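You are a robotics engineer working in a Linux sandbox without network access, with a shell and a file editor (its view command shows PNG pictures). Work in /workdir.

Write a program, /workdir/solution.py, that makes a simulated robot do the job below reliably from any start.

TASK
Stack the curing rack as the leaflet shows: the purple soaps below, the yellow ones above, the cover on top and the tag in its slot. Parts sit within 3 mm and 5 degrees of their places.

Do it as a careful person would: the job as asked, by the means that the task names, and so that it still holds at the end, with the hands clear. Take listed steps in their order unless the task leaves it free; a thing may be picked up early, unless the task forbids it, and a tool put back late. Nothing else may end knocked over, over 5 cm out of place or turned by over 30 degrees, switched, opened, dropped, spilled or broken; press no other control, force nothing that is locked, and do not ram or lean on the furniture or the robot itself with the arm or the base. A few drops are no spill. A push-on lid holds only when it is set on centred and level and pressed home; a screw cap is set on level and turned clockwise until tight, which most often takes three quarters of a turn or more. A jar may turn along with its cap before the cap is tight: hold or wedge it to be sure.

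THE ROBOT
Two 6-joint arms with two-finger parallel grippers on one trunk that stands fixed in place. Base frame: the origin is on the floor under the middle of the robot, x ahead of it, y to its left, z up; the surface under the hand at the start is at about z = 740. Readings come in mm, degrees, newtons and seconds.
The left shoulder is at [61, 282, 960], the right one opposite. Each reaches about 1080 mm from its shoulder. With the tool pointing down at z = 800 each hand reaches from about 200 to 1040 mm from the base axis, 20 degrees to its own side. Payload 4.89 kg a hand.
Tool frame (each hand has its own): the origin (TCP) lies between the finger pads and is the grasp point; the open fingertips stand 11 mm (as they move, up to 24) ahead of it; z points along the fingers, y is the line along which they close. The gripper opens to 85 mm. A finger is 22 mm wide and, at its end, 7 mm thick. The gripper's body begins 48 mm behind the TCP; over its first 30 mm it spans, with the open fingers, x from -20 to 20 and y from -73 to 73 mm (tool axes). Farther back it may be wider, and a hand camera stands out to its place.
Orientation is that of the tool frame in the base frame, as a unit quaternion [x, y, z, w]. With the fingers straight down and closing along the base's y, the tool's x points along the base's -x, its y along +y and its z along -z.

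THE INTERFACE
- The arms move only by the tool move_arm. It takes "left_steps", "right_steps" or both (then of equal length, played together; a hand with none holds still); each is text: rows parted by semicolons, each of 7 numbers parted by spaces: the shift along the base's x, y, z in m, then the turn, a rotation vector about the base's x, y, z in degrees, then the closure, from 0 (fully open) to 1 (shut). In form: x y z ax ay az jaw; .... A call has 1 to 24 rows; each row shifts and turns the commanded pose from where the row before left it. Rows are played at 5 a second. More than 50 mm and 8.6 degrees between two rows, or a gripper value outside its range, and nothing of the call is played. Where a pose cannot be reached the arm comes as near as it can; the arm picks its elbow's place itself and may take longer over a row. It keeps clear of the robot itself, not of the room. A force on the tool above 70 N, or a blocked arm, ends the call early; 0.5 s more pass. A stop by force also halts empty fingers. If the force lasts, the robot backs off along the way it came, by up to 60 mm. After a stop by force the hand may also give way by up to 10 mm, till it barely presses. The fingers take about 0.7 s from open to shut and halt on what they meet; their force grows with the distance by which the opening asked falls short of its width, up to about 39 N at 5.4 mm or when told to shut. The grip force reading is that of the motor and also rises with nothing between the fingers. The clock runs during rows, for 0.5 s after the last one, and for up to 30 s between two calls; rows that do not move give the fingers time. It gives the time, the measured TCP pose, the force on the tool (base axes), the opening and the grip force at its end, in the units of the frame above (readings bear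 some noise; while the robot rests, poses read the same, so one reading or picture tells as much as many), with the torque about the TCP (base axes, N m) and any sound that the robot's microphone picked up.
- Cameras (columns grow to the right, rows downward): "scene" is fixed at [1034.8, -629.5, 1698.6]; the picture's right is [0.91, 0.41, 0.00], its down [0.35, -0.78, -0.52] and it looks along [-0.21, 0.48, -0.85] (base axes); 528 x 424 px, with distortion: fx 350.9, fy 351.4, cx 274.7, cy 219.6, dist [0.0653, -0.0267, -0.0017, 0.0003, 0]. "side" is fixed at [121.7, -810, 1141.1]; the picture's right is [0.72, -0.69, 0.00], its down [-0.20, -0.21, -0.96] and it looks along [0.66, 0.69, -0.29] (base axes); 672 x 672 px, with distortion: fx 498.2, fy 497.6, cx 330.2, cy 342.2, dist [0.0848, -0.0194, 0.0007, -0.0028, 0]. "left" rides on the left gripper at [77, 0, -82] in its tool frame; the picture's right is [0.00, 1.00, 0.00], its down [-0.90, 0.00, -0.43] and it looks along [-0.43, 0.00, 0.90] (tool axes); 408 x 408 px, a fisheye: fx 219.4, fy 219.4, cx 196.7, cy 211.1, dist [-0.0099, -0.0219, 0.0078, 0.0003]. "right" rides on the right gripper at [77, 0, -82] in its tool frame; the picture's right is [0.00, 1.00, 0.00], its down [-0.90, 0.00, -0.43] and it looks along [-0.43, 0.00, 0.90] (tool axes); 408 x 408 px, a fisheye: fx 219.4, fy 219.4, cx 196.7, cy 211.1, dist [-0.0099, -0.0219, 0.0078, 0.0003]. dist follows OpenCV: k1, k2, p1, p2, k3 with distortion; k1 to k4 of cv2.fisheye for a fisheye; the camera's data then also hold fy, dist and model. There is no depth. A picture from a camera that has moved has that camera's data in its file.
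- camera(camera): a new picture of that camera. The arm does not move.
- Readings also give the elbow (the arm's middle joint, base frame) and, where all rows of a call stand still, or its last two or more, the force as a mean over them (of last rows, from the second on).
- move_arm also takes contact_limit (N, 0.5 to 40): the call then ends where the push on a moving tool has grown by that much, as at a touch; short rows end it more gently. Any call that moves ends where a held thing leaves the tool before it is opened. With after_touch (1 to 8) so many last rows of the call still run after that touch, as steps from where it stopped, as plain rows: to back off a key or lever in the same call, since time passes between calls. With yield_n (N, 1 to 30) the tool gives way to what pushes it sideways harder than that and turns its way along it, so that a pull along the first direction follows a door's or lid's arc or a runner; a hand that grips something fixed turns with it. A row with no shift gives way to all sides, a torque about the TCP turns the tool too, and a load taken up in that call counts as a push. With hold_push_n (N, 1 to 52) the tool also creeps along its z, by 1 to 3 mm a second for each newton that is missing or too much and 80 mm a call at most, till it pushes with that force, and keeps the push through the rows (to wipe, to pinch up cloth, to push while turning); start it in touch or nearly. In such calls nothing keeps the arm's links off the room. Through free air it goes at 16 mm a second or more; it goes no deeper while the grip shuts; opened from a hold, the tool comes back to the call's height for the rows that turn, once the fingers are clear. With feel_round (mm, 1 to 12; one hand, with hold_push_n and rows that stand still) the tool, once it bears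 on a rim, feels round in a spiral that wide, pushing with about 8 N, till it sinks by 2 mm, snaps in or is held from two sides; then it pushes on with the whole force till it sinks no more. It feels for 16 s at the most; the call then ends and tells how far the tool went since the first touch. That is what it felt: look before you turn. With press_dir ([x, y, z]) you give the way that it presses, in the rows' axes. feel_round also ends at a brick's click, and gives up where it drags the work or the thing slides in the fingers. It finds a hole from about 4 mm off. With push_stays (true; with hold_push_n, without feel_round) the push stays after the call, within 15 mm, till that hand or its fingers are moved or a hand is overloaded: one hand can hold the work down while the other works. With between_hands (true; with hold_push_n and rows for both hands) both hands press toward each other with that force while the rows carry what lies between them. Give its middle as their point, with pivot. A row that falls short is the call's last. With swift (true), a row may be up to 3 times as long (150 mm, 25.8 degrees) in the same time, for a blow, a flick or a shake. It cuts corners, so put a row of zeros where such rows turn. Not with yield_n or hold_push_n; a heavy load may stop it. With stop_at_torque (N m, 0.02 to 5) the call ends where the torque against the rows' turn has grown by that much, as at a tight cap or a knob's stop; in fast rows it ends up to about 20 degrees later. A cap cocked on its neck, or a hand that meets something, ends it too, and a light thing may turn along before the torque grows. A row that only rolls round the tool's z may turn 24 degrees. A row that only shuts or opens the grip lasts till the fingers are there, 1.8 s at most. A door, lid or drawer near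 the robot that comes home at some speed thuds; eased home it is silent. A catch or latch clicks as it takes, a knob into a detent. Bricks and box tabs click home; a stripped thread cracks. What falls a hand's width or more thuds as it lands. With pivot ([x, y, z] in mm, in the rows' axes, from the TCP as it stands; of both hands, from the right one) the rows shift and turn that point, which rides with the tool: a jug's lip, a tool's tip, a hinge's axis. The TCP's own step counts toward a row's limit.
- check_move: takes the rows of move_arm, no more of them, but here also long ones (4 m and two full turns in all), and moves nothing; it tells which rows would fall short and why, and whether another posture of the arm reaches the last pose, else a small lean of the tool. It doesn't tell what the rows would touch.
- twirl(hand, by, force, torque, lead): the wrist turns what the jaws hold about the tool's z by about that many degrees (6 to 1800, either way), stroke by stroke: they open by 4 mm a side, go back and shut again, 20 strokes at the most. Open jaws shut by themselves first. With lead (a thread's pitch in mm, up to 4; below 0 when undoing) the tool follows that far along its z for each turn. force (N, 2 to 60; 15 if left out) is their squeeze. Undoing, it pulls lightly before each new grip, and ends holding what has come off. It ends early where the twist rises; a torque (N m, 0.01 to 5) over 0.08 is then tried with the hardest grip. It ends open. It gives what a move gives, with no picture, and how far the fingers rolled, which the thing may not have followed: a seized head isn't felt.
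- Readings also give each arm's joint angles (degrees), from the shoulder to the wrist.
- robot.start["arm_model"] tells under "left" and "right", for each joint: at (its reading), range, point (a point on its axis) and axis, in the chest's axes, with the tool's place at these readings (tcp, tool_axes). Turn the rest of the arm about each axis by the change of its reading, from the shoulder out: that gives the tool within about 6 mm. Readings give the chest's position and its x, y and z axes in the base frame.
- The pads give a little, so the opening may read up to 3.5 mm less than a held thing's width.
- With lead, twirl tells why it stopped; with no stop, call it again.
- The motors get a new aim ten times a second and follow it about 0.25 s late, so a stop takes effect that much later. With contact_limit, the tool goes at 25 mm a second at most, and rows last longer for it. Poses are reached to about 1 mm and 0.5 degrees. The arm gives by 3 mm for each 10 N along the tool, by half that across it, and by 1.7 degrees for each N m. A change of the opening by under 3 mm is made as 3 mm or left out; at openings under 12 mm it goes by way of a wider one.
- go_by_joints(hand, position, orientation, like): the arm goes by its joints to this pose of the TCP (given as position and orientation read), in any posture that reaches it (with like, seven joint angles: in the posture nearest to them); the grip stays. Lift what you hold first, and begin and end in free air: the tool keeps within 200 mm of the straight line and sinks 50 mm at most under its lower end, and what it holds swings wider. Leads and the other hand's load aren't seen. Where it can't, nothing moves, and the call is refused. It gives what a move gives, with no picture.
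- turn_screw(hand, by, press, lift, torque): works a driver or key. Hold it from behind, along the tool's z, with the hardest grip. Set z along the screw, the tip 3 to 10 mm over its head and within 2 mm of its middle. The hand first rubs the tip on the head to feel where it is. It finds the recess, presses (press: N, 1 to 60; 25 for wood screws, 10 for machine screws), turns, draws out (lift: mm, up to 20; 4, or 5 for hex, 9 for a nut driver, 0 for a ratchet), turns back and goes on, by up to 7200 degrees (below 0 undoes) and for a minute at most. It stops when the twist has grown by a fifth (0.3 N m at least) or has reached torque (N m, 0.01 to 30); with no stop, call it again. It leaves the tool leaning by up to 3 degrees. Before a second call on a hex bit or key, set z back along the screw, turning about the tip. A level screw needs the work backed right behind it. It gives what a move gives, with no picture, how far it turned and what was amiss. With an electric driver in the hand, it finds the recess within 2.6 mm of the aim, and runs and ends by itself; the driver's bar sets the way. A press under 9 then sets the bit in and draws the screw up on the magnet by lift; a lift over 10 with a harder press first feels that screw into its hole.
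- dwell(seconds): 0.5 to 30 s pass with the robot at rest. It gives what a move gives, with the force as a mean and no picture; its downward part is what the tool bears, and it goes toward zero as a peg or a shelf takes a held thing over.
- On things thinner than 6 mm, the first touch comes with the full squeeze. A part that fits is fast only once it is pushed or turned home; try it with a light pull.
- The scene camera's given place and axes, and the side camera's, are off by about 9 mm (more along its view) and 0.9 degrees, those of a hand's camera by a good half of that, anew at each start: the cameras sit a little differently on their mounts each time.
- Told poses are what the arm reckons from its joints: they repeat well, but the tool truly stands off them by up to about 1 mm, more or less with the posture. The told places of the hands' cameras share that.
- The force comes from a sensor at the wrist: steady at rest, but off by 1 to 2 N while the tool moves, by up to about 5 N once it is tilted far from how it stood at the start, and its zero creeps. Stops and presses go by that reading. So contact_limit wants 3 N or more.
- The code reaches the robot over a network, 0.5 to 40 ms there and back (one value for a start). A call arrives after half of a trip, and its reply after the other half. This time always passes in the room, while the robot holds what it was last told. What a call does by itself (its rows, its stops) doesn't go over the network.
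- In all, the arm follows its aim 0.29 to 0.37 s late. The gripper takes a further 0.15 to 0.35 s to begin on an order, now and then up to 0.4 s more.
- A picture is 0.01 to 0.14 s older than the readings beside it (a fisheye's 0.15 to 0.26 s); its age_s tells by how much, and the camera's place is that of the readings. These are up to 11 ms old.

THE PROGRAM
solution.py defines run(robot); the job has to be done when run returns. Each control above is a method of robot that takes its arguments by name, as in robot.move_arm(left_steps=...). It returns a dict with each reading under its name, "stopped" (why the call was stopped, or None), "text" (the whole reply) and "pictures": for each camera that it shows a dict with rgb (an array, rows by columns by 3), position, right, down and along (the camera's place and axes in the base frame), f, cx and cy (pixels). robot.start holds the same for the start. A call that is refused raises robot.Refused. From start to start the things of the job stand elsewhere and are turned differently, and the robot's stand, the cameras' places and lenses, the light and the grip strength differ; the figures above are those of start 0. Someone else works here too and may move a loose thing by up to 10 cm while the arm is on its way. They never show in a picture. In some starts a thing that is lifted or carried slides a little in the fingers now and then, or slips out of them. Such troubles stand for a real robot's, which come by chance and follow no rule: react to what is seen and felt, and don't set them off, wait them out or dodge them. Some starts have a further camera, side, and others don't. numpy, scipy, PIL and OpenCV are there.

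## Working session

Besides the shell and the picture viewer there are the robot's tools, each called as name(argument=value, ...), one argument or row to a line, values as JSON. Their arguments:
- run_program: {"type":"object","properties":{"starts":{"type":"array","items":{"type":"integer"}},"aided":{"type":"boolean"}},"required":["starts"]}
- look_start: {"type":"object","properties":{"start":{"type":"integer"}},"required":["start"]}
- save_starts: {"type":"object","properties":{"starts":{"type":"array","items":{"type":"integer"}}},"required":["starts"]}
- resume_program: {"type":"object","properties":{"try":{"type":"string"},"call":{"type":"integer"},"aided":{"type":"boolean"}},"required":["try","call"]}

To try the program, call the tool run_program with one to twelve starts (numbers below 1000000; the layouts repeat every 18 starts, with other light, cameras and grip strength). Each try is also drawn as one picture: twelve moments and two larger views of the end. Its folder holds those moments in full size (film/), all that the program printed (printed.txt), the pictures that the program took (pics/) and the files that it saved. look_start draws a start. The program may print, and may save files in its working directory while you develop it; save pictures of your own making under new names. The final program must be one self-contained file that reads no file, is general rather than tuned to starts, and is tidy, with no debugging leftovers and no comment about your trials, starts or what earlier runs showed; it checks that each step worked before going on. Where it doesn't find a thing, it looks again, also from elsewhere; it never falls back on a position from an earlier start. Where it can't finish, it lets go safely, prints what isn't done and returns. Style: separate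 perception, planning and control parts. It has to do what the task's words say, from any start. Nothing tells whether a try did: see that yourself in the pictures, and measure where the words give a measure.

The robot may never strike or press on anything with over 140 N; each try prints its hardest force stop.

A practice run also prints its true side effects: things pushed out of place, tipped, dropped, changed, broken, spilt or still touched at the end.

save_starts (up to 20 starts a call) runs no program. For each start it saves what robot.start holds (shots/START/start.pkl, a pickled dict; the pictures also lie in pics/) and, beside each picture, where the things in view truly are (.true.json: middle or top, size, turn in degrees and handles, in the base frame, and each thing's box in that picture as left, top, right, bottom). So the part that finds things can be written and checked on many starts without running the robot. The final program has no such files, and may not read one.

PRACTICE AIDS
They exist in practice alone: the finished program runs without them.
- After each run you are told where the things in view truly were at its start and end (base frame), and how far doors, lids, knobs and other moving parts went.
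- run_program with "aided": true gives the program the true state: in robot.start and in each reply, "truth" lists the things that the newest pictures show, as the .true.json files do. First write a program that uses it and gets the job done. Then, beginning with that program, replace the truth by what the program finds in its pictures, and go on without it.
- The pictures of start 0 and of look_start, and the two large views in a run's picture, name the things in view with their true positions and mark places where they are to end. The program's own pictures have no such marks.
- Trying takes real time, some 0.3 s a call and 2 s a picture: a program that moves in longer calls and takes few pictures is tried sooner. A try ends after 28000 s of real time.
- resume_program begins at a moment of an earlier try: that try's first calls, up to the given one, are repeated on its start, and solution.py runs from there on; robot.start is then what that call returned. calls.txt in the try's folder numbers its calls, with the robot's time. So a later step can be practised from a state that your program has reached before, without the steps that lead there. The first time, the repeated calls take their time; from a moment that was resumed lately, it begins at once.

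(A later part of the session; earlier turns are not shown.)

```bash
cd /workdir && cat src/30_perception.py
```

```text
# ======================================================================================
# Perception: pictures in, poses of parts out
# ======================================================================================

def ramp(values, low, high):
    return np.clip((values - low) / (high - low), 0, 1)


def sample(image, pixels):
    """The image's values between its pixels, zero outside of it."""
    flat = np.asarray(pixels, np.float32).reshape(-1, 2)
    padded = np.concatenate([flat, np.zeros((-len(flat) % 1024 + 1024, 2), np.float32)])
    values = cv2.remap(image, padded.reshape(-1, 1024, 2), None, cv2.INTER_LINEAR)
    return values.reshape(len(padded), -1)[:len(flat)].reshape(pixels.shape[:-1] + image.shape[2:])


def colour_maps(rgb):
    """How much each pixel looks like each of the kit's colours; the mat gives the white balance."""
    smooth = cv2.GaussianBlur(rgb, (0, 0), 0.6)
    logs = np.log(smooth + 4)
    red, blue, bright = logs[..., 0] - logs[..., 1], logs[..., 2] - logs[..., 1], smooth.max(2)
    mat = (np.abs(red + 0.24) < 0.13) & (np.abs(blue + 0.1) < 0.17) & (bright > 45)
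    level = 110.0
    if mat.sum() > 2000:
        red, blue = red - 0.22 - np.median(red[mat]), blue - 0.10 - np.median(blue[mat])
        level = np.median(bright[mat])
    lit, warm = ramp(bright, 0.15 * level, 0.3 * level), ramp(red, -0.12, -0.04)
    maps = np.empty((GREEN + 1,) + red.shape, np.float32)
    maps[RED] = lit * ramp(red + 0.3 * blue, 0.16, 0.26)
    teal = lit * ramp(-red, 0.29, 0.39) * ramp(blue, -0.35, -0.2)
    maps[TEAL] = cv2.morphologyEx(teal, cv2.MORPH_CLOSE, np.ones((9, 9)))
    maps[PURPLE] = lit * warm * ramp(blue, -0.02, 0.1) * ramp(bright, 0.35 * level, 0.55 * level)
    maps[YELLOW] = lit * warm * ramp(-blue - 2.2 * red, 0.12, 0.35) * ramp(-blue, 0.18, 0.3)
    maps[GREEN] = lit * (1 - warm) * ramp(blue, -0.35, -0.25) * (1 - maps[TEAL])
    return maps


class Mount:
    """How a camera truly sits against where it is told to be."""

    def __init__(self):
        self.error = np.zeros(6)
        self.calibrated = False

    def pose(self, error=None):
        error = self.error if error is None else error
        return frame(error[:3], turn(error[3:]))


class View:
    """One picture. For a hand's camera it also knows where the hand's own fingers hide things."""

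    FIELD = np.radians(59.0)

    def __init__(self, picture, mount, tool=None, opening=FULL_OPENING):
        axes = np.column_stack([picture["right"], picture["down"], picture["along"]])
        self.told = frame(picture["position"], Rotation.from_matrix(axes).as_matrix())
        self.mount, self.tool = mount, tool
        self.focal = np.array([picture["f"], picture.get("fy", picture["f"])], float)
        self.centre = np.array([picture["cx"], picture["cy"]], float)
        self.fisheye = picture.get("model") == "fisheye"
        self.lens = np.concatenate([np.ravel(picture.get("dist", [])), np.zeros(5)])[:5]
        rgb = np.asarray(picture["rgb"], np.float32)
        self.colours = colour_maps(rgb)
        self.tones = cv2.GaussianBlur(np.sqrt(rgb + 10), (0, 0), 0.7)
        self.own = Boxes.join([] if tool is None else [fingers(round(opening)).at(tool), PALM.at(tool)])

    @property
    def pose(self):
        return self.told @ self.mount.pose()

    @property
    def eye(self):
        return self.pose[:3, 3]

    def project(self, points, pose=None):
        """The pixels of points; far outside the picture for those that are out of view."""
        pose = self.pose if pose is None else pose
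        local = (points - pose[:3, 3]) @ pose[:3, :3]
        off_axis = np.maximum(norm(local[..., :2]), 1e-9)
        angle = np.arctan2(off_axis, local[..., 2])
        k = self.lens
        if self.fisheye:
            s = angle ** 2
            radius = angle * (1 + s * (k[0] + s * (k[1] + s * (k[2] + s * k[3]))))
        else:
            s = np.tan(np.minimum(angle, 0.9)) ** 2
            radius = np.where(angle < 0.9, np.sqrt(s) * (1 + s * (k[0] + s * (k[1] + s * k[4]))), 10.0)
        return self.centre + self.focal * local[..., :2] * (radius / off_axis)[..., None]

    def covers(self, points, margin=2.0):
        """Which points lie in the picture and are not behind the hand's own fingers."""
        pixels, rays = self.project(points), unit(points - self.eye)
        size = np.array(self.tones.shape[1::-1])
        inside = (pixels > 3).all(1) & (pixels < size - 4).all(1) & (rays @ self.pose[:3, 2] > np.cos(self.FIELD))
        hidden = self.own.grown(margin).cast(self.eye, rays, np.zeros(len(self.own.half), bool))[0]
        return inside & (hidden > norm(points - self.eye))

    def open_area(self):
        """A mask of the pixels that show the room and not the hand."""
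        height, width = self.tones.shape[:2]
        mask = np.ones((height, width), np.float32)
        if self.tool is not None:
            pixels = np.stack(np.meshgrid(np.arange(width), np.arange(height)), -1)
            mask[norm((pixels - self.centre) / self.focal) > self.FIELD - 0.03] = 0
            weights = np.linspace(0, 1, 5)[:, None, None, None]
            for corners in self.own.grown(3.0).corners().reshape(-1, 8, 3):
                points = (corners[:, None] * weights + corners * (1 - weights)).reshape(-1, 3)
                cv2.fillConvexPoly(mask, cv2.convexHull(self.project(points).astype(np.int32)), 0)
        return mask


class Scene:
    """Parts gathered for casting rays at them."""

    def __init__(self, parts):
        self.boxes = Boxes.join(part.shape.boxes.at(part.pose) for part in parts)
        self.round = np.concatenate([part.shape.round for part in parts])
        self.colours = np.concatenate([part.shape.colours for part in parts] + [[-1]])

    def cast(self, eye, points):
        """Depth, colour and normal of what is first met on the way to each point."""
        depth, which, normal = self.boxes.cast(eye, unit(points - eye), self.round)
        return np.minimum(depth, 1e4), self.colours[which], normal


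def visible_edges(part, view, others):
    """The points of a part's edges that a view should show, the ways across them in the picture,
    and whether the part's tell-tale colour begins there (1), ends there (-1) or neither (0)."""
    eye = view.eye
    outline = part.shape.outline(apply(inverse(part.pose), eye))
    outline = outline[view.covers(apply(part.pose, outline[:, 0]))]
    points, tangents = apply(part.pose, outline[:, 0]), outline[:, 1] @ part.pose[:3, :3].T
    distance = norm(points - eye)
    sideways = np.cross(tangents, unit(points - eye))
    aside = unit(sideways) * (0.7 * distance / view.focal[0])[:, None]
    scene = Scene([part] + [other for other in others if other is not part])
    one, other = scene.cast(eye, points + aside), scene.cast(eye, points - aside)
    differs = (one[1] != other[1]) | ((one[2] * other[2]).sum(1) < 0.9) | (np.abs(one[0] - other[0]) > 12)
    keep = differs & (scene.cast(eye, points)[0] > distance - 0.8) & (norm(sideways) > 0.25)
    pixels = view.project(points)
    across = unit(view.project(points + 0.1 * tangents) - pixels)[:, ::-1] * (1, -1)
    across *= np.sign((across * (view.project(points + aside) - pixels)).sum(1))[:, None]
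    begins = (one[1] == part.shape.key).astype(int) - (other[1] == part.shape.key)
    return part.shape.rounded(outline[keep], apply(inverse(part.pose), eye)), across[keep], begins[keep]


class Trace:
    """The contrast that a view shows along lines across the expected edges of a part.

    Neighbouring lines err alike, so all of a view's lines together count as WORTH at the most.
    """

    STEP = 0.5
    WORTH = 40

    def __init__(self, part, view, others, reach):
        self.part, self.view = part, view
        self.local, self.across, begins = visible_edges(part, view, others)
        self.pixels = view.project(apply(part.pose, self.local))
        self.slack = np.maximum(0.8, 0.5 * view.focal[0] / norm(apply(part.pose, self.local) - view.eye))
        self.worth = np.full(len(self.local), self.WORTH / max(len(self.local), 100))
        self.offsets = np.arange(-reach - 0.5, reach + 0.6, self.STEP)
        steps = np.arange(-reach - 1.5, reach + 1.6, self.STEP)
        lines = self.pixels[:, None] + steps[:, None] * self.across[:, None]
        along = self.across[:, None, ::-1] * (1, -1)
        tones = sum(sample(view.tones, lines + shift * along) for shift in (-1, 0, 1)) / 3
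        self.contrast = norm(tones[:, 4:] - tones[:, :-4])
        lines, colour = lines[:, 2:-2], view.colours[part.shape.key]
        step = sample(colour, lines + 2 * self.across[:, None]) - sample(colour, lines - 2 * self.across[:, None])
        self.support = np.where(begins[:, None] != 0, 0.2 + 0.8 * ramp(begins[:, None] * step, 0.05, 0.4), 1.0)

    def offsets_for(self, pose, camera=None):
        """How far the edges would lie from where they were expected, for other poses."""
        return ((self.view.project(apply(pose, self.local), camera) - self.pixels) * self.across).sum(1)

    def peaks(self, reach):
        """The offset of the likeliest edge on each line, and a weight: zero where there is none."""
        before, at, after = self.contrast[:, :-2], self.contrast[:, 1:-1], self.contrast[:, 2:]
        offsets = self.offsets[1:-1]
        merit = self.support[:, 1:-1] * at * (at >= before) * (at > after) * np.exp(-(offsets / reach) ** 2)
        rows, best = np.arange(len(at)), merit.argmax(1)
        before, at, after = before[rows, best], at[rows, best], after[rows, best]
        fine = 0.5 * self.STEP * (before - after) / np.minimum(before + after - 2 * at, -1e-6)
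        weight = ramp(at, 0.25, 1.2) * self.support[rows, best + 1] * (merit[rows, best] > 0)
        return offsets[best] + np.clip(fine, -0.5, 0.5), weight


Fit = namedtuple("Fit", "pose share count")


def varied(pose, change, axes):
    return moved(pose, axes @ change[:3], axes @ change[3:])


def align(part, views, others, spread, axes):
    """Searches within the spread for the pose whose edges meet the most contrast."""
    traces = [Trace(part, view, others, 14) for view in views]
    contrast = np.concatenate([trace.contrast for trace in traces])
    if len(contrast) < 10:
        return part.pose
    merit = np.concatenate([trace.support for trace in traces]) * contrast / (contrast + 1.0)
    slopes = np.column_stack([np.concatenate([t.offsets_for(varied(part.pose, step, axes)) for t in traces])
                              for step in 0.1 * np.diag(spread)]) / 0.1
    rows = np.arange(len(merit))[::1 + len(merit) // 300]
    dice = np.random.default_rng(0)
    elite = np.zeros((1, 6))
    for width, blur in ((1.0, 3.0), (0.4, 2.0), (0.2, 1.0), (0.08, 0.5), (0.04, 0.5)):
        smooth = cv2.GaussianBlur(merit, (21, 1), blur)
        tries = np.concatenate([elite, elite[dice.integers(len(elite), size=900)] + width * dice.normal(size=(900, 6))])
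        columns = np.rint((tries @ slopes[rows].T - traces[0].offsets[0]) / Trace.STEP).astype(int)
        scores = smooth[rows, np.clip(columns, 0, merit.shape[1] - 1)].mean(1) - 0.002 * (tries ** 2).sum(1)
        elite = tries[np.argsort(-scores)[:12]]
    return varied(part.pose, elite[0] * spread, axes)


def fit(part, views, others, spread, axes=np.eye(3), search=True):
    """Fits a part to the edges in views. `spread`: how far off it may be, along and about the axes."""
    spread = np.asarray(spread, float)
    trial = Part(part.shape, part.pose)
    others = [other for other in others if other is not part]
    if search:
        trial.pose = align(trial, views, others, spread, axes)
    for reach in (2.5, 1.5, 1.2):
        traces = [Trace(trial, view, others, 3) for view in views]
        seen, weight = (np.concatenate(v) for v in zip(*(trace.peaks(reach) for trace in traces)))
        if len(seen) < 10:
            return Fit(part.pose, 0.0, len(seen))
        slopes = np.column_stack([np.concatenate([t.offsets_for(varied(trial.pose, step, axes)) for t in traces])
                                  for step in 0.01 * np.eye(6)]) / 0.01
        strayed = np.concatenate([axes.T @ v for v in difference(part.pose, trial.pose)])
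        change, worth = np.zeros(6), np.concatenate([trace.worth for trace in traces])
        for _ in range(6):
            trust = worth * weight / (1 + ((slopes @ change - seen) / (0.35 * reach)) ** 2) ** 2
            change = np.linalg.solve(slopes.T * trust @ slopes + np.diag(spread ** -2),
                                     slopes.T @ (trust * seen) - strayed / spread ** 2)
        trial.pose = varied(trial.pose, change, axes)
    slack = np.concatenate([trace.slack for trace in traces])
    return Fit(trial.pose, np.mean((np.abs(slopes @ change - seen) < slack) & (weight > 0.1)), len(seen))


def calibrate(mount, part, views):
    """Finds the mount's error and the pose of a part that lies level on the mat from views of it."""
    level_ = frame((*part.position[:2], BENCH_HEIGHT + MAT_THICKNESS), turn(heading(part.pose[:3, 0]) * Z))
    mount.error = np.zeros(6)
    traces = []
    for view in views:
        alone = Part(part.shape, fit(Part(part.shape, level_), [view], [], (6, 6, 4, 0.7, 0.7, 2)).pose)
        traces.append(Trace(alone, view, [], 3))
    seen, weight = (np.concatenate(v) for v in zip(*(trace.peaks(1.5) for trace in traces)))
    worth = np.concatenate([trace.worth for trace in traces])
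    spread = np.array([5, 5, 5, 0.5, 0.5, 0.5, 30, 30, 0.8, 0.15, 0.15, 5])

    def misses(values):
        camera, pose = mount.pose(values[:6]), varied(level_, values[6:], np.eye(3))
        return np.concatenate([trace.offsets_for(pose, trace.view.told @ camera) for trace in traces]) - seen

    values = np.zeros(12)
    for tolerance in (10.0, 5.0, 3.0, 2.0, 1.5, 1.5):
        miss = misses(values)
        slopes = np.column_stack([misses(values + step) - miss for step in 0.01 * np.eye(12)]) / 0.01
        trust = worth * weight / (1 + (miss / tolerance) ** 2) ** 2
        values -= np.linalg.solve(slopes.T * trust @ slopes + np.diag(spread ** -2),
                                  slopes.T @ (trust * miss) + values / spread ** 2)
    mount.error, part.pose = values[:6], varied(level_, values[6:], np.eye(3))
    return np.mean((np.abs(misses(values)) < 1.0) & (weight > 0.1))


def colour_shown(part, views, others):
    """How much of its colour the views show at the part's visible marks: those on it and those beside it."""
    shape, shown = part.shape, ([], [])
    alone, scene = Scene([part]), Scene([part] + [other for other in others if other is not part])
    for view in views:
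        for marks, values in zip((shape.inside, shape.beside), shown):
            points = apply(part.pose, marks)
            points = points[view.covers(points)]
            depth, colour, _ = scene.cast(view.eye, points)
            expected = colour == shape.key
            if marks is shape.inside:
                expected &= depth > alone.cast(view.eye, points)[0] - 0.1
            else:
                expected = ~expected
            values.extend(sample(view.colours[shape.key], view.project(points[expected])))
    return shown


def likeness(part, views, others):
    """How much more of its colour the views show on a part than beside it."""
    on, beside = colour_shown(part, views, others)
    return np.mean(on or [0]) - np.mean(beside or [0])


def gone(part, views, others):
    """Whether views that ought to show a part well show something else there."""
    on, beside = colour_shown(part, views, others)
    return len(on) >= 80 and np.mean(on) - np.mean(beside or [0]) < 0.25


class Volume:
    """The colours that views agree on, on a grid over the bench. Where one sees the mat, there is air."""

    def __init__(self, views, pose, half, heights, step, farthest):
        self.pose, self.heights, self.step = pose, np.asarray(heights, float), step
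        self.xs, self.ys = (np.arange(-h, h, step) for h in half)
        self.colours = np.zeros((GREEN + 1, len(heights), len(self.xs), len(self.ys)), np.float32)
        grid = np.stack(np.meshgrid(self.xs, self.ys, [0.0], indexing="ij"), -1)[:, :, 0]
        for level_, height in enumerate(heights):
            points, total, empty = apply(pose, grid + height * Z), 0.3, 0.0
            for view in views:
                pixels = view.project(points)
                weight = sample(view.open_area, pixels) * ramp(-norm(points - view.eye) / farthest, -1, -0.7)
                total = total + weight
                shown = np.array([weight * sample(image, pixels) for image in view.colours])
                self.colours[:, level_] += shown
                empty = np.maximum(empty, shown[GREEN])
            self.colours[:, level_] /= total
            self.colours[[RED, PURPLE, YELLOW], level_] *= 1 - 0.8 * empty

    def matches(self, colour, inside, beside, yaws, count, apart):
        """The best places for a pattern of points, as (score, pose); none nearer to another than `apart`."""
        pad = int(norm(np.concatenate([inside, beside])[:, :2]).max() / self.step) + 2
        layers = np.pad(self.colours[colour], ((0, 0), (pad, pad), (pad, pad)))
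        rows, columns = len(self.xs), len(self.ys)
        scores = np.zeros((len(yaws), rows, columns), np.float32)
        for score, yaw in zip(scores, yaws):
            for points, sign in ((inside, 1), (beside, -1)):
                cells = np.rint(points @ turn(yaw * Z).T / self.step).astype(int) + pad
                levels = np.abs(points[:, 2:] - self.heights).argmin(1)
                total = np.zeros_like(score)
                for k, (i, j, _) in zip(levels, cells):
                    total += layers[k, i:i + rows, j:j + columns]
                score += sign * total / len(points)
        best, found = scores.max(0), []
        for _ in range(count):
            i, j = np.unravel_index(best.argmax(), best.shape)
            place = frame((self.xs[i], self.ys[j], 0), turn(yaws[scores[:, i, j].argmax()] * Z))
            found.append((best[i, j], self.pose @ place))
            best[np.hypot(self.xs[:, None] - self.xs[i], self.ys - self.ys[j]) < apart] = -1
        return found


def find_mat(views):
    """The pose of the mat's middle with its x away from the robot, or None where it isn't seen."""
    volume = Volume(views, frame((700, 0, BENCH_HEIGHT + MAT_THICKNESS)), (650, 1100), [0], 6.0, 4000)
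    points = np.random.default_rng(0).uniform(-1, 1, (4000, 3)) * (*np.add(MAT_HALF, 40), 0)
    outside = (np.abs(points[:, :2]) - MAT_HALF).max(1)
    for score, pose in volume.matches(GREEN, points[(outside < -8) & (outside > -70)][:300],
                                      points[outside > 8][:300], np.arange(-90, 90, 1.5), 6, 300):
        if score > 0.2 and norm(pose[:2, 3]) < 1050:
            return pose if pose[:2, 0] @ pose[:2, 3] > 0 else pose @ HALF_TURNS[2]
    return None


def proposals(shape, volume):
    """Poses in which a kind of part may be resting in a volume, the likeliest first."""
    found, above = [], 1e3 * Z
    for stance in shape.stances:
        scene = Scene([Part(shape, stance)])
        inside, beside = apply(stance, shape.inside), apply(stance, shape.beside)
        inside = inside[scene.cast(above, inside)[1] == shape.key]
        depth, colour, _ = scene.cast(above, beside)
        beside = beside[((colour != shape.key) | (depth > norm(beside - above))) & (beside[:, 2] > 3)]
        whole = 360 if shape is BASE else 1 if shape is POST and stance[2, 2] > 0.9 else 180
        yaws = np.arange(0, whole, 4 if shape in DECKS else 10)
        found += [(score, pose @ stance)
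                  for score, pose in volume.matches(shape.key, inside - 3 * Z, beside - 3 * Z, yaws, 30, 10)]
    found.sort(key=lambda match: -match[0])
    return [pose for score, pose in found if score > max(0.04, 0.35 * found[0][0])]


def nearest_views(part, views, count=6):
    showing = [view for view in views if view.covers(apply(part.pose, part.shape.inside[:40])).mean() > 0.4]
    return sorted(showing, key=lambda view: norm(view.eye - part.position))[:count]


class Sighting(namedtuple("Sighting", "shape pose edges colour count")):
    """A fitted pose, and how well the part's edges and its colour bear it out."""

    @property
    def merit(self):
        return self.edges + self.colour / 2

    @property
    def convincing(self):
        return self.edges > (0.3 if self.shape is TAG else 0.52) and self.colour > 0.2


def sight(part, views, others, spread, axes=np.eye(3)):
    """Fits a part to views, from where it is believed to be and by a wider search, and keeps the better."""
    if not views:
        return Sighting(part.shape, part.pose, 0.0, 0.0, 0)
    others = [other for other in others if other is not part]
    sightings = []
    for search_ in (False, True):
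        pose, share, count = fit(part, views, others, spread, axes, search_)
        if part.shape is POST:
            pose = moved(part.pose, pose[:3, 3] - part.position, np.degrees(cross(part.pose[:3, 2], pose[:3, 2])))
        sightings.append(Sighting(part.shape, pose, share, likeness(Part(part.shape, pose), views, others), count))
    return max(sightings, key=lambda sighting: sighting.merit)


def resting_spread(shape):
    """How far a part may rest from a level pose that is roughly right."""
    tilt = 6.0 if shape in SOAPS else 1.5
    return (4, 4, 4, tilt, tilt, 3.0 if shape in DECKS else 6.0)


def search(shape, wanted, volume, views, known):
    """Looks for so many parts of a kind that are not among the known ones."""
    def free(part, others, overlap):
        return part.hull().gap(Boxes.join(other.hull() for other in others), 1.0) > -overlap

    waiting, found = [Part(shape, pose) for pose in proposals(shape, volume)], []
    for _ in range(6):
        alike = [other for other in known + found if other.shape is shape]
        waiting = [part for part in waiting if free(part, alike, 8.0)]
        batch, waiting = waiting[:wanted + 2], waiting[wanted + 2:]
        sightings = []
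        for part in batch:
            chosen = nearest_views(part, views)
            part.pose = sight(part, chosen, known + found, resting_spread(shape)).pose
            sightings.append(sight(part, chosen, known + found, resting_spread(shape)))
        for sighting in sorted((s for s in sightings if s.convincing), key=lambda s: -s.merit):
            part = Part(shape, sighting.pose)
            if len(found) < wanted and free(part, known + found, 3.0):
                found.append(part)
        if len(found) == wanted:
            break
    return found


def sight_at_rest(part, views, others, mat):
    """Fits a loose part; it is taken to lie level on the mat unless the views speak against that."""
    views, others = nearest_views(part, views), [other for other in others if other is not part]
    free = sight(part, views, others, np.array(resting_spread(part.shape)) / 2)
    axis = free.pose[:3, np.abs(free.pose[2, :3]).argmax()]
    level_ = moved(free.pose, spin=np.degrees(cross(axis * np.sign(axis[2]), Z)))
    level_ = moved(level_, (mat.position[2] - part.shape.hull.at(level_).corners()[:, 2].min()) * Z)
    flat = sight(Part(part.shape, level_), views, others, (2, 2, 0.1, 0.02, 0.02, 2))
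    return flat if flat.merit > free.merit - (0.2 if part.shape is TAG else 0.06) else free


def sight_in_hand(part, view, others):
    """Fits a held part, which can only slide and swing between the pads."""
    axes = view.tool[:3, :3]
    near = sight(part, [view], others, (1.5, 0.3, 1.0, 0.3, 1.5, 0.3), axes)
    if near.edges > 0.7:
        return near
    far = sight(part, [view], others, (6, 0.3, 6, 0.3, 8, 0.3), axes)
    far = sight(Part(part.shape, far.pose), [view], [other for other in others if other is not part],
                (1.5, 0.3, 1.0, 0.3, 1.5, 0.3), axes)
    return far if far.merit > near.merit + 0.08 else near


def stands_of(parts):
    """The holders that upright posts and an upright tag come in."""
    return [Part(HOLDERS[part.shape], part.pose @ (np.eye(4) if part.pose[2, 2] > 0 else HALF_TURNS[0]))
            for part in parts if part.shape in HOLDERS and abs(part.pose[2, 2]) > 0.95]


def misfit(part, pose):
    """How far a part is from a pose, in mm and in degrees, whichever of its like sides is up."""
    if part.shape is POST:
        angle = np.degrees(np.arccos(min(1.0, abs(part.pose[:3, 2] @ pose[:3, 2]))))
    else:
        angle = min(norm(difference(part.pose, pose @ alike)[1]) for alike in part.shape.alike)
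    return norm(part.position - pose[:3, 3]), angle


def volume_over(bench, views, floor=0.0):
    return Volume(views, bench.mat.pose @ frame((60, 0, floor)), (330, 620), np.arange(-6, 97, 6), 3.0, 650)


def follow_mat(bench, views):
    """Fits the mat to near views of it."""
    mat, pose = bench.mat, find_mat(views)
    mat.pose = mat.pose if pose is None else pose
    for spread in (12, 3):
        mat.pose = fit(mat, views[:12], [], (spread, spread, 1e-3, 1e-3, 1e-3, spread / 6)).pose


def follow_rack(bench, views):
    """Fits the rack by its top deck, and searches for it nearby if it has been moved."""
    deck = bench.top_deck()
    believed = deck.pose

    def fitted(pose):
        bench.shift(deck, min((pose @ alike for alike in deck.shape.alike),
                              key=lambda twin: norm(difference(believed, twin)[1])))
        for spread in (4, 1.5):
            seen = sight(deck, nearest_views(deck, views), bench.things(), (spread, spread, 0.5, 0.05, 0.05, spread / 2))
            bench.shift(deck, seen.pose)
        return seen

    best = fitted(believed)
    if not best.convincing:
        volume = volume_over(bench, views, believed[2, 3] - bench.mat.position[2])
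        near = [pose for pose in proposals(deck.shape, volume) if norm(pose[:3, 3] - believed[:3, 3]) < 200]
        best = max([best] + [fitted(pose) for pose in near[:6]], key=lambda seen: seen.merit)
    bench.shift(deck, best.pose if best.convincing else believed)


def take_stock(bench, views):
    """Brings what is believed into line with the views, and searches for the parts that are lacking."""
    if bench.all(BASE):
        follow_rack(bench, views)
    for seat, part in list(bench.seated.items()):
        if bench.deck_of(seat) is bench.top_deck() and gone(part, nearest_views(part, views), bench.things()):
            bench.forget(part)
    for part in bench.loose():
        seen = sight_at_rest(part, views, bench.things(), bench.mat)
        part.pose = seen.pose
        if not seen.convincing:
            bench.forget(part)
    lacking, new = bench.lacking(), []
    volume = volume_over(bench, views) if lacking else None
    for shape, count in lacking.items():
        found = search(shape, count, volume, views, bench.parts)
        bench.parts += found
        new += found
    for part in new:
        part.pose = sight_at_rest(part, views, bench.things() + stands_of(new), bench.mat).pose
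    for tag in bench.loose(TAG):
        if tag.pose[:3, 0] @ bench.mat.pose[:3, 0] < 0:
            tag.pose = tag.pose @ HALF_TURNS[2]
    bench.stands += [stand for stand in stands_of(new)
                     if all(norm(stand.position - other.position) > 15 for other in bench.stands)]
```

```bash
cd /workdir && cat src/40_planning.py src/50_control.py
```

```text
# ======================================================================================
# Planning: viewpoints, ways, grasps and the moves that bring a part to its place
# ======================================================================================

class Space:
    """The room that one arm has among the obstacles, with what it carries (in the tool frame)."""

    LINK_MARGIN = 12.0

    def __init__(self, kinematics, obstacles, hand, load=None):
        self.kinematics, self.obstacles, self.hand, self.load = kinematics, obstacles, hand, load

    def gap(self, tool, enough=15.0):
        """The least distance from the obstacles, up to `enough`."""
        moving = [self.hand.at(tool), self.kinematics.links(tool, self.kinematics.posture(tool)).grown(self.LINK_MARGIN)]
        if self.load is not None:
            moving.append(self.load.at(tool))
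        return Boxes.join(moving).gap(self.obstacles, enough)

    def raised(self, tool, height):
        """The pose at no less than a height, drawn in towards the shoulder as far as its reach demands."""
        pose = moved(tool, max(0.0, height - tool[2, 3]) * Z)
        wrist, angles, ease, _ = self.kinematics.posture(pose)
        least = min(0.0, self.kinematics.posture(tool).ease) - 1e-6
        inward = unit((self.kinematics.shoulder - wrist) * (1, 1, 0))
        for distance in range(0, 300, 10):
            pose = self.kinematics.tool(wrist + distance * inward, angles, pose[2, 3])
            if self.kinematics.posture(pose).ease >= least:
                break
        return pose

    def leg(self, start, end):
        """Poses from one to another, with the wrist on a straight line and its angles changing evenly."""
        a, b = self.kinematics.posture(start), self.kinematics.posture(end)
        travel = max(norm(b.wrist - a.wrist), norm(end[:3, 3] - start[:3, 3]))
        count = int(np.ceil(max(travel / 20, np.abs(b.angles - a.angles).sum() / 4) - 0.01))
        return [self.kinematics.tool(a.wrist + s * (b.wrist - a.wrist), a.angles + s * (b.angles - a.angles),
                                     start[2, 3] + s * (end[2, 3] - start[2, 3]))
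                for s in np.linspace(0, 1, count + 1)[1:]]

    def above(self, tool, height):
        """The height of the TCP at which the hand and its load are all above a height."""
        carried = Boxes.join([self.hand] + ([] if self.load is None else [self.load]))
        return height + tool[2, 3] - carried.at(tool).corners()[:, 2].min()

    def hover(self, tool, height):
        """A pose over another, with the hand and its load above a height and well clear of all things."""
        poses = [self.raised(tool, self.above(tool, height) + rise) for rise in range(0, 150, 10)]
        return next((pose for pose in poses if self.gap(pose) >= 15), poses[0])

    def way(self, start, goal, floor):
        """The lowest free way from pose to pose as a list of legs, or None; a long one stays above the floor."""
        at_start, at_goal = self.gap(start), self.gap(goal)
        low = min(start[2, 3], goal[2, 3])
        if norm((goal - start)[:2, 3]) > 80:
            low = max(low, self.above(start, floor), self.above(goal, floor))
        for wanted, rise in itertools.product((15.0, 6.0), range(0, 330, 30)):
            corners = [start, self.raised(start, low + rise), self.raised(goal, low + rise), goal]
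            legs = [self.leg(a, b) for a, b in zip(corners, corners[1:])]
            needed = np.minimum(wanted, (at_start, wanted, at_goal)) - 0.5
            if all(self.kinematics.posture(pose).ease > -10 and self.gap(pose) >= least
                   for n in (1, 0, 2) for pose, least in zip(legs[n], itertools.repeat(needed[n]))):
                return [leg for leg in legs if leg]
        return None

    def effort(self, start, goal):
        a, b = self.kinematics.posture(start), self.kinematics.posture(goal)
        return norm(b.wrist - a.wrist) / 400 + np.abs(b.angles - a.angles).sum() / 150


def looking(eye, target, twist):
    """The pose of a tool whose camera, from a place, has a target in the clear above the fingers."""
    pointing = unit(target - eye)
    closing = unit(cross(pointing, turn(twist * Z) @ -X))
    axes = tool_axes(closing, pointing)
    return frame(eye - axes @ CAMERA_ON_TOOL[:3, 3], axes)


def viewpoint(space, now, eye, target, twists=range(-180, 180, 30), stray=200):
    """A free pose from which to look at a target, with the camera as near to a place as can be."""
    inward = unit((space.kinematics.shoulder - eye) * (1, 1, 0))
    for drawn_in, lifted in sorted(itertools.product(range(0, stray + 1, 40), (0, 50, 100)), key=sum):
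        poses = [looking(eye + drawn_in * inward + lifted * Z, target, twist) for twist in twists]
        for pose in sorted(poses, key=lambda p: space.effort(now, p)):
            if space.kinematics.posture(pose).ease > 3 and space.gap(pose, 30) >= 30:
                return pose
    return None


def parking(space, target):
    """Poses, drawn back from the bench, in which an idle arm can wait: the farthest from a target first."""
    kinematics = space.kinematics
    poses = [kinematics.tool(kinematics.shoulder + turn(angle * Z) @ (reach, kinematics.offset, 0), (0, 0, 0), 1030)
             for angle in range(-20, 21, 10) for reach in (400, 480)]
    return sorted((pose for pose in poses if space.gap(pose, 60) >= 60), key=lambda p: -norm(p[:3, 3] - target))


Grasp = namedtuple("Grasp", "pose width cost")


def grasps_round(shape, closing, width, spots, tilts, depths, cost=0.0):
    """Grasps that close along one axis of a part, tilted about it, with the fingertips so deep past a spot."""
    down = -Z if closing[2] == 0 else -Y
    for (rank, spot), tilt, (shallow, depth), side in itertools.product(
            enumerate(spots), tilts, enumerate(depths), (1, -1)):
        pointing = turn(tilt * closing) @ down
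        pose = frame(spot + (depth - fingertip(width)) * pointing, tool_axes(side * closing, pointing))
        if Boxes.join([fingers(round(width + 8))[2:], PALM, HAND_CAMERA]).at(pose).gap(shape.hull, 3) > 2:
            yield Grasp(pose, width, cost + 0.35 * rank + 0.25 * shallow)


def distinct(shape, grasps):
    """The grasps without those that a symmetry of the part turns into one another."""
    kept = []
    for grasp in sorted(grasps, key=lambda g: g.cost):
        twins = np.array([alike @ grasp.pose for alike in shape.alike])
        if all(np.abs(twins - other.pose).max((1, 2)).min() > 0.01 for other in kept):
            kept.append(grasp)
    return kept


@functools.lru_cache(maxsize=None)
def grasps_of(shape):
    tilts, origin = range(-45, 46, 15), np.zeros(3)
    if shape in SOAPS:
        quarter = (0, 15, 25, 35, 45, 55, 65, 75, 90)
        families = [(Y, 26.0, [origin], quarter, (0, -8)),
                    (X, 80.0, [origin, 12 * Z], quarter, (7, 0, -6), 0.4),
                    (Z, 58.0, [origin, 18 * X, -18 * X], quarter[:6], (7, 0, -6), 0.4)]
    elif shape is POST:
        families = [(Y, 20.0, [22 * Z, 6 * Z], (0, 15, 30, 45, 55, 70, 90), (14, 6, 0))]
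    elif shape is TAG:
        families = [(X, 2.0, [2 * Z], tilts, (0, -5))]
    elif shape is TRAY:
        families = [(X, 25.5, [38.75 * X + 10 * Z], tilts, (6, 3, 0, -3))]
    else:
        families = [(X, 18.0, [36 * Z], tilts, (6, 3, 0, -3))]
    grasps = itertools.chain(*(grasps_round(shape, *family) for family in families))
    return distinct(shape, [grasp for grasp in grasps
                            if fingers(round(grasp.width + 8))[:2].at(grasp.pose).gap(shape.hull, 3) > 2])


def clear_opening(grasp, play):
    """The opening at which the fingers pass a part with so much play a side."""
    return min(FULL_OPENING, max(grasp.width + 2 * play, 14.0))


def lifting_way(tool):
    """Up, as nearly as the fingers can go without sweeping sideways."""
    return unit(Z - tool[2, 1] * tool[:3, 1])


def clear_of(part, tool, margin):
    """The pose from which a tool comes down on a part: its fingertips so far above the part's top."""
    up = lifting_way(tool)
    rise = (part.hull().corners() @ up).max() - (fingers(0)[:2].at(tool).corners() @ up).min()
    return moved(tool, (rise + margin) * up)


def probes(shape, pose):
    """Rounds of sideways offsets to try in turn till a part goes in at a pose."""
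    if shape is TAG:
        rings = [[along * pose[:3, 1] for along in (1, -1, 2, -2, 3, -3)]]
    else:
        rings = [[radius * turn(stride * n * Z) @ X for n in range(count)]
                 for radius, stride, count in ((1.0, 144, 5), (2.0, 135, 8))]
    return [[np.zeros(3), *ring] for ring in ([], *rings)]


Hold = namedtuple("Hold", "hand grasp tool opening cost pose")
Move = namedtuple("Move", "part pick place seat")


class Planner:
    """Chooses hands and grasps. A hold is a grasp of one hand on a part that rests in some pose."""

    LEAST_GAP = 1.5
    HOVER = 30.0

    def __init__(self, bench, kinematics):
        self.bench, self.kinematics = bench, kinematics

    def holds(self, part, pose, plays):
        """For each hand and grasp, the best free hold on a part in a pose; `plays`: wanted beside the pads."""
        obstacles = self.bench.obstacles(without=[part])
        turns = part.shape.alike
        if part.shape is POST:
            turns = [alike @ frame(rotation=turn(angle * Z)) for alike in turns for angle in range(0, 360, 15)]
        best = {}
        for number, grasp in enumerate(grasps_of(part.shape)):
            tools = [tool for tool in (pose @ alike @ grasp.pose for alike in turns)
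                     if tool[2, 2] < -0.35 and abs(tool[2, 1]) < 0.45]
            for hand, kinematics in self.kinematics.items():
                found = None
                for strain, tool in sorted(((self._strain(kinematics, t), t) for t in tools), key=lambda x: x[0]):
                    if strain == np.inf or (found and found.cost <= strain):
                        break
                    for rank, play in enumerate(plays):
                        opening = clear_opening(grasp, play)
                        space = Space(kinematics, obstacles, gripper(round(grasp.width), round(opening)))
                        gap = space.gap(tool, 6.0)
                        cost = strain + 0.5 * rank + 0.12 * (6.0 - gap)
                        if gap >= self.LEAST_GAP:
                            if not found or cost < found.cost:
                                found = Hold(hand, grasp, tool, opening, cost, pose)
                            break
                if found:
                    best[hand, number] = found
        return best

    def _strain(self, kinematics, tool):
        """What a pose and the hover above it ask of an arm; infinite where it can't take them."""
        posture = kinematics.posture(tool)
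        if posture.ease < 2:
            return np.inf
        ease = min(posture.ease, kinematics.posture(moved(tool, 2 * self.HOVER * Z)).ease)
        if ease < 0:
            return np.inf
        tilt = np.degrees(np.arccos(np.clip(-tool[2, 2], -1, 1)))
        return (tilt / 50) ** 2 + max(0.0, 15 - ease) / 15 + abs(posture.angles[2]) / 400

    def picks(self, part):
        return self.holds(part, part.pose, (7.0, 4.0))

    def places(self, part, pose):
        return self.holds(part, pose, (4.0,))

    @staticmethod
    def pair(picks, places):
        """The cheapest pick and place with the same hand and grasp, as (cost, pick, place), or None."""
        pairs = [(picks[key].cost + places[key].cost + picks[key].grasp.cost, picks[key], places[key])
                 for key in picks.keys() & places.keys()]
        return min(pairs, key=lambda pair: pair[0], default=None)

    def next_move(self, seats):
        """The next move towards filling one of the seats, or None. What lies on the rack is taken first."""
        parts = self.bench.loose(seats[0].shape)
        rack = Boxes.join(part.hull() for part in self.bench.rack())
        parts = [part for part in parts if part.hull().gap(rack, 5.0) < 2.0][:1] or parts
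        picks = {part: self.picks(part) for part in parts}
        places = {seat: self.places(parts[0], self.bench.place_of(seat)) for seat in seats} if parts else {}
        moves = []
        for part, seat in itertools.product(parts, seats):
            pair = self.pair(picks[part], places[seat])
            if pair:
                distance = norm(part.position - self.bench.place_of(seat)[:3, 3])
                moves.append((pair[0] + distance / 500, Move(part, *pair[1:], seat)))
        if moves:
            return min(moves, key=lambda move: move[0])[1]
        return self._regrasp(picks, places)

    def free_spots(self, part):
        """Poses in which a part could be set down in the open, the nearest to it and to the rack first."""
        mat, others = self.bench.mat.pose, self.bench.obstacles(without=[part])[2:]
        radius = norm(part.shape.size[:2]) / 2
        rack = self.bench.all(BASE)[0].position
        spots = []
        for x, y in itertools.product(range(-140, 141, 35), range(-560, 561, 35)):
            inside = min(MAT_HALF[0] - abs(x), MAT_HALF[1] - abs(y))
            if abs(inside) > radius + 8:
                spot = mat @ frame((x, y, 0 if inside > 0 else -MAT_THICKNESS))
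                room = Boxes.spanning([span(0.8 * radius, 0.8 * radius, (1, 60))]).at(spot).gap(others, 50)
                if room > 12:
                    spots.append((norm(spot[:3, 3] - rack) + norm(spot[:3, 3] - part.position) / 2 - 6 * room, spot))
        return [spot for _, spot in sorted(spots, key=lambda s: s[0])]

    def _regrasp(self, picks, places):
        """A move that sets a part down where a hand can take it as one of the seats needs."""
        for part in sorted((part for part in picks if picks[part]), key=lambda p: -len(picks[p])):
            stances = part.shape.stances[:1 if part.shape is POST else 2]
            for spot in self.free_spots(part)[:12]:
                moves = []
                for stance, yaw in itertools.product(stances, range(0, 180, 30)):
                    pose = spot @ frame(rotation=turn(yaw * Z)) @ stance
                    there = self.holds(part, pose, (7.0,))
                    first = self.pair(picks[part], there)
                    onward = [pair[0] for pair in (self.pair(there, held) for held in places.values()) if pair]
                    if first and onward:
                        moves.append((first[0] + min(onward), Move(part, *first[1:], None)))
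                if moves:
                    return min(moves, key=lambda move: move[0])[1]
        return None


# ======================================================================================
# Control: one arm's motions and pictures
# ======================================================================================

class Arm:
    """Moves one hand, keeps track of its commanded pose and takes its pictures."""

    MOST_ROWS = 24

    def __init__(self, robot, hand):
        self.robot, self.hand, self.readings = robot, hand, robot.start
        chest = frame(robot.start["chest position"], np.array(robot.start["chest axes"], float).T)
        self.kinematics = Kinematics(robot.start["arm_model"][hand], chest)
        self.mount = Mount()
        self.aim = self.tool
        self.closure = float(np.clip(1 - self.opening / FULL_OPENING, 0, 1))
        self.load, self.grip = None, None

    def reading(self, name):
        return np.array(self.readings[f"{self.hand}_{name}"], float)

    @property
    def tool(self):
        return frame(self.reading("position"), Rotation.from_quat(self.reading("orientation")).as_matrix())

    @property
    def opening(self):
        return float(self.reading("grip_width"))

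    @property
    def shut(self):
        """Whether the fingers have closed on nothing."""
        return self.opening < 0.8

    def body(self):
        """Boxes round the arm and its hand as they stand."""
        tool = self.tool
        return Boxes.join([self.kinematics.links(tool, self.kinematics.posture(tool)),
                           gripper(round(self.opening)).at(tool)])

    def carry(self, part):
        """From now on the part goes with the hand, as it lies in it now."""
        self.load, self.grip = part, None if part is None else inverse(self.tool) @ part.pose

    def play(self, poses, **options):
        """Plays a row for each pose, more for a long step. Returns why the robot stopped early, or None."""
        steps = []
        for last, pose in zip([self.aim] + poses, poses):
            shift, spin = difference(last, pose)
            count = 1 + int(max(norm(shift) / 48, norm(spin) / 8.4))
            steps += [(shift / count, spin / count)] * count
        for first in range(0, len(steps), self.MOST_ROWS):
            rows, aim = [], self.aim
            for shift, spin in steps[first:first + self.MOST_ROWS]:
                rows.append(" ".join(f"{value:.6f}" for value in (*shift / 1000, *spin, self.closure)))
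                aim = moved(aim, shift, spin)
            try:
                self.readings = self.robot.move_arm(**{f"{self.hand}_steps": ";".join(rows)}, **options)
            except self.robot.Refused as refusal:
                raise Trouble(f"a move of the {self.hand} arm was refused: {refusal}")
            shift, spin = difference(aim, self.tool)
            stopped = self.readings["stopped"] or ("it fell short" if norm(shift) > 8 or norm(spin) > 4 else None)
            self.aim = self.tool if stopped else aim
            if self.load is not None:
                self.load.pose = self.tool @ self.grip
                if self.shut:
                    raise Trouble(f"the {self.load.shape.name} slipped out of the fingers")
            if stopped:
                return stopped
        return None

    def follow(self, legs):
        """Travels along legs of closely spaced poses, easing in and out of each."""
        poses, last = [], self.aim
        for leg in legs:
            marks = [last] + leg
            count = int(np.ceil(len(leg) * (0.85 if self.load is None else 1.2))) + 1
            for share in np.linspace(0, 1, count + 1)[1:]:
                along = len(leg) * (1 - np.cos(np.pi * share)) / 2
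                n = min(int(along), len(leg) - 1)
                poses.append(between(marks[n], marks[n + 1], along - n))
            last = leg[-1]
            poses.append(last)
        return self.play(poses + [last] * 2)

    def slide(self, goal, step=12.0, limit=None):
        """Goes straight to a pose, so many mm a row; with a limit it stops at a touch of that force."""
        shift, spin = difference(self.aim, goal)
        count = max(1, int(np.ceil(max(norm(shift) / step, norm(spin) / 3))))
        poses = [between(self.aim, goal, share) for share in np.linspace(0, 1, count + 1)[1:]]
        return self.play(poses + [goal] * 2, **({} if limit is None else {"contact_limit": limit}))

    def trim(self, goal):
        """Takes out what the arm has fallen short of a pose."""
        shift, spin = difference(self.tool, goal)
        if norm(shift) > 0.35 or norm(spin) > 0.25:
            self.play([moved(self.aim, shift, spin)] * 3)

    def set_opening(self, opening):
        self.closure = float(np.clip((FULL_OPENING - opening) / 85.6, 0, 1)) if opening > 0 else 1.0
        self.play([self.aim] * 5)

    def holding_at(self, pose, shift=(0, 0, 0)):
        """The pose of the tool that brings its load to a pose, or to a shift from there."""
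        return moved(pose, shift) @ inverse(self.grip)

    def view(self):
        picture = self.robot.camera(camera=self.hand)["pictures"][self.hand]
        return View(picture, self.mount, self.tool, self.opening)


class Crew:
    """Gets the two arms about among the things on the bench."""

    def __init__(self, arms, bench):
        self.arms, self.bench = arms, bench

    def other(self, arm):
        return next(other for other in self.arms.values() if other is not arm)

    def nearer(self, point):
        return min(self.arms.values(), key=lambda arm: norm((arm.kinematics.shoulder - point)[:2]))

    def space(self, arm):
        obstacles = Boxes.join([self.bench.obstacles(without=[arm.load]), self.other(arm).body().grown(15)])
        load = None if arm.load is None else arm.load.shape.hull.at(arm.grip)
        return Space(arm.kinematics, obstacles, gripper(round(arm.opening)), load)

    def way(self, arm, goal):
        return self.space(arm).way(arm.aim, goal, self.bench.safe_height())

    def travel(self, arm, goal, legs=None):
        legs = legs or self.way(arm, goal)
        if legs is None:
            raise Trouble(f"the {arm.hand} arm has no free way")
        stopped = arm.follow(legs) if legs else None
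        if stopped:
            raise Trouble(f"the {arm.hand} arm was stopped on its way: {stopped}")

    @staticmethod
    def slide(arm, goal, **options):
        stopped = arm.slide(goal, **options)
        if stopped:
            raise Trouble(f"the {arm.hand} hand was stopped: {stopped}")

    def withdraw(self, arm):
        """Lifts a hand out from between the things."""
        space, up = self.space(arm), lifting_way(arm.aim)
        least = space.above(arm.aim, self.bench.safe_height() + 20) - arm.aim[2, 3]
        rises = (rise for rise in range(0, 150, 10) if rise >= least and space.gap(moved(arm.aim, rise * up)) >= 15)
        rise = next(rises, 100)
        if rise:
            arm.slide(moved(arm.aim, rise * up), step=8)

    def park(self, arm):
        poses = parking(self.space(arm), self.bench.mat.position)
        if poses and norm(poses[0][:3, 3] - arm.aim[:3, 3]) > 100:
            self.travel(arm, poses[0])

    def look(self, arm, eye, target, **options):
        """A view of a target from about a place, or None where the arm has no such viewpoint."""
        pose = viewpoint(self.space(arm), arm.aim, eye, target, **options)
        legs = None if pose is None else self.way(arm, pose)
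        if legs is None:
            return None
        self.travel(arm, pose, legs)
        return arm.view()
```

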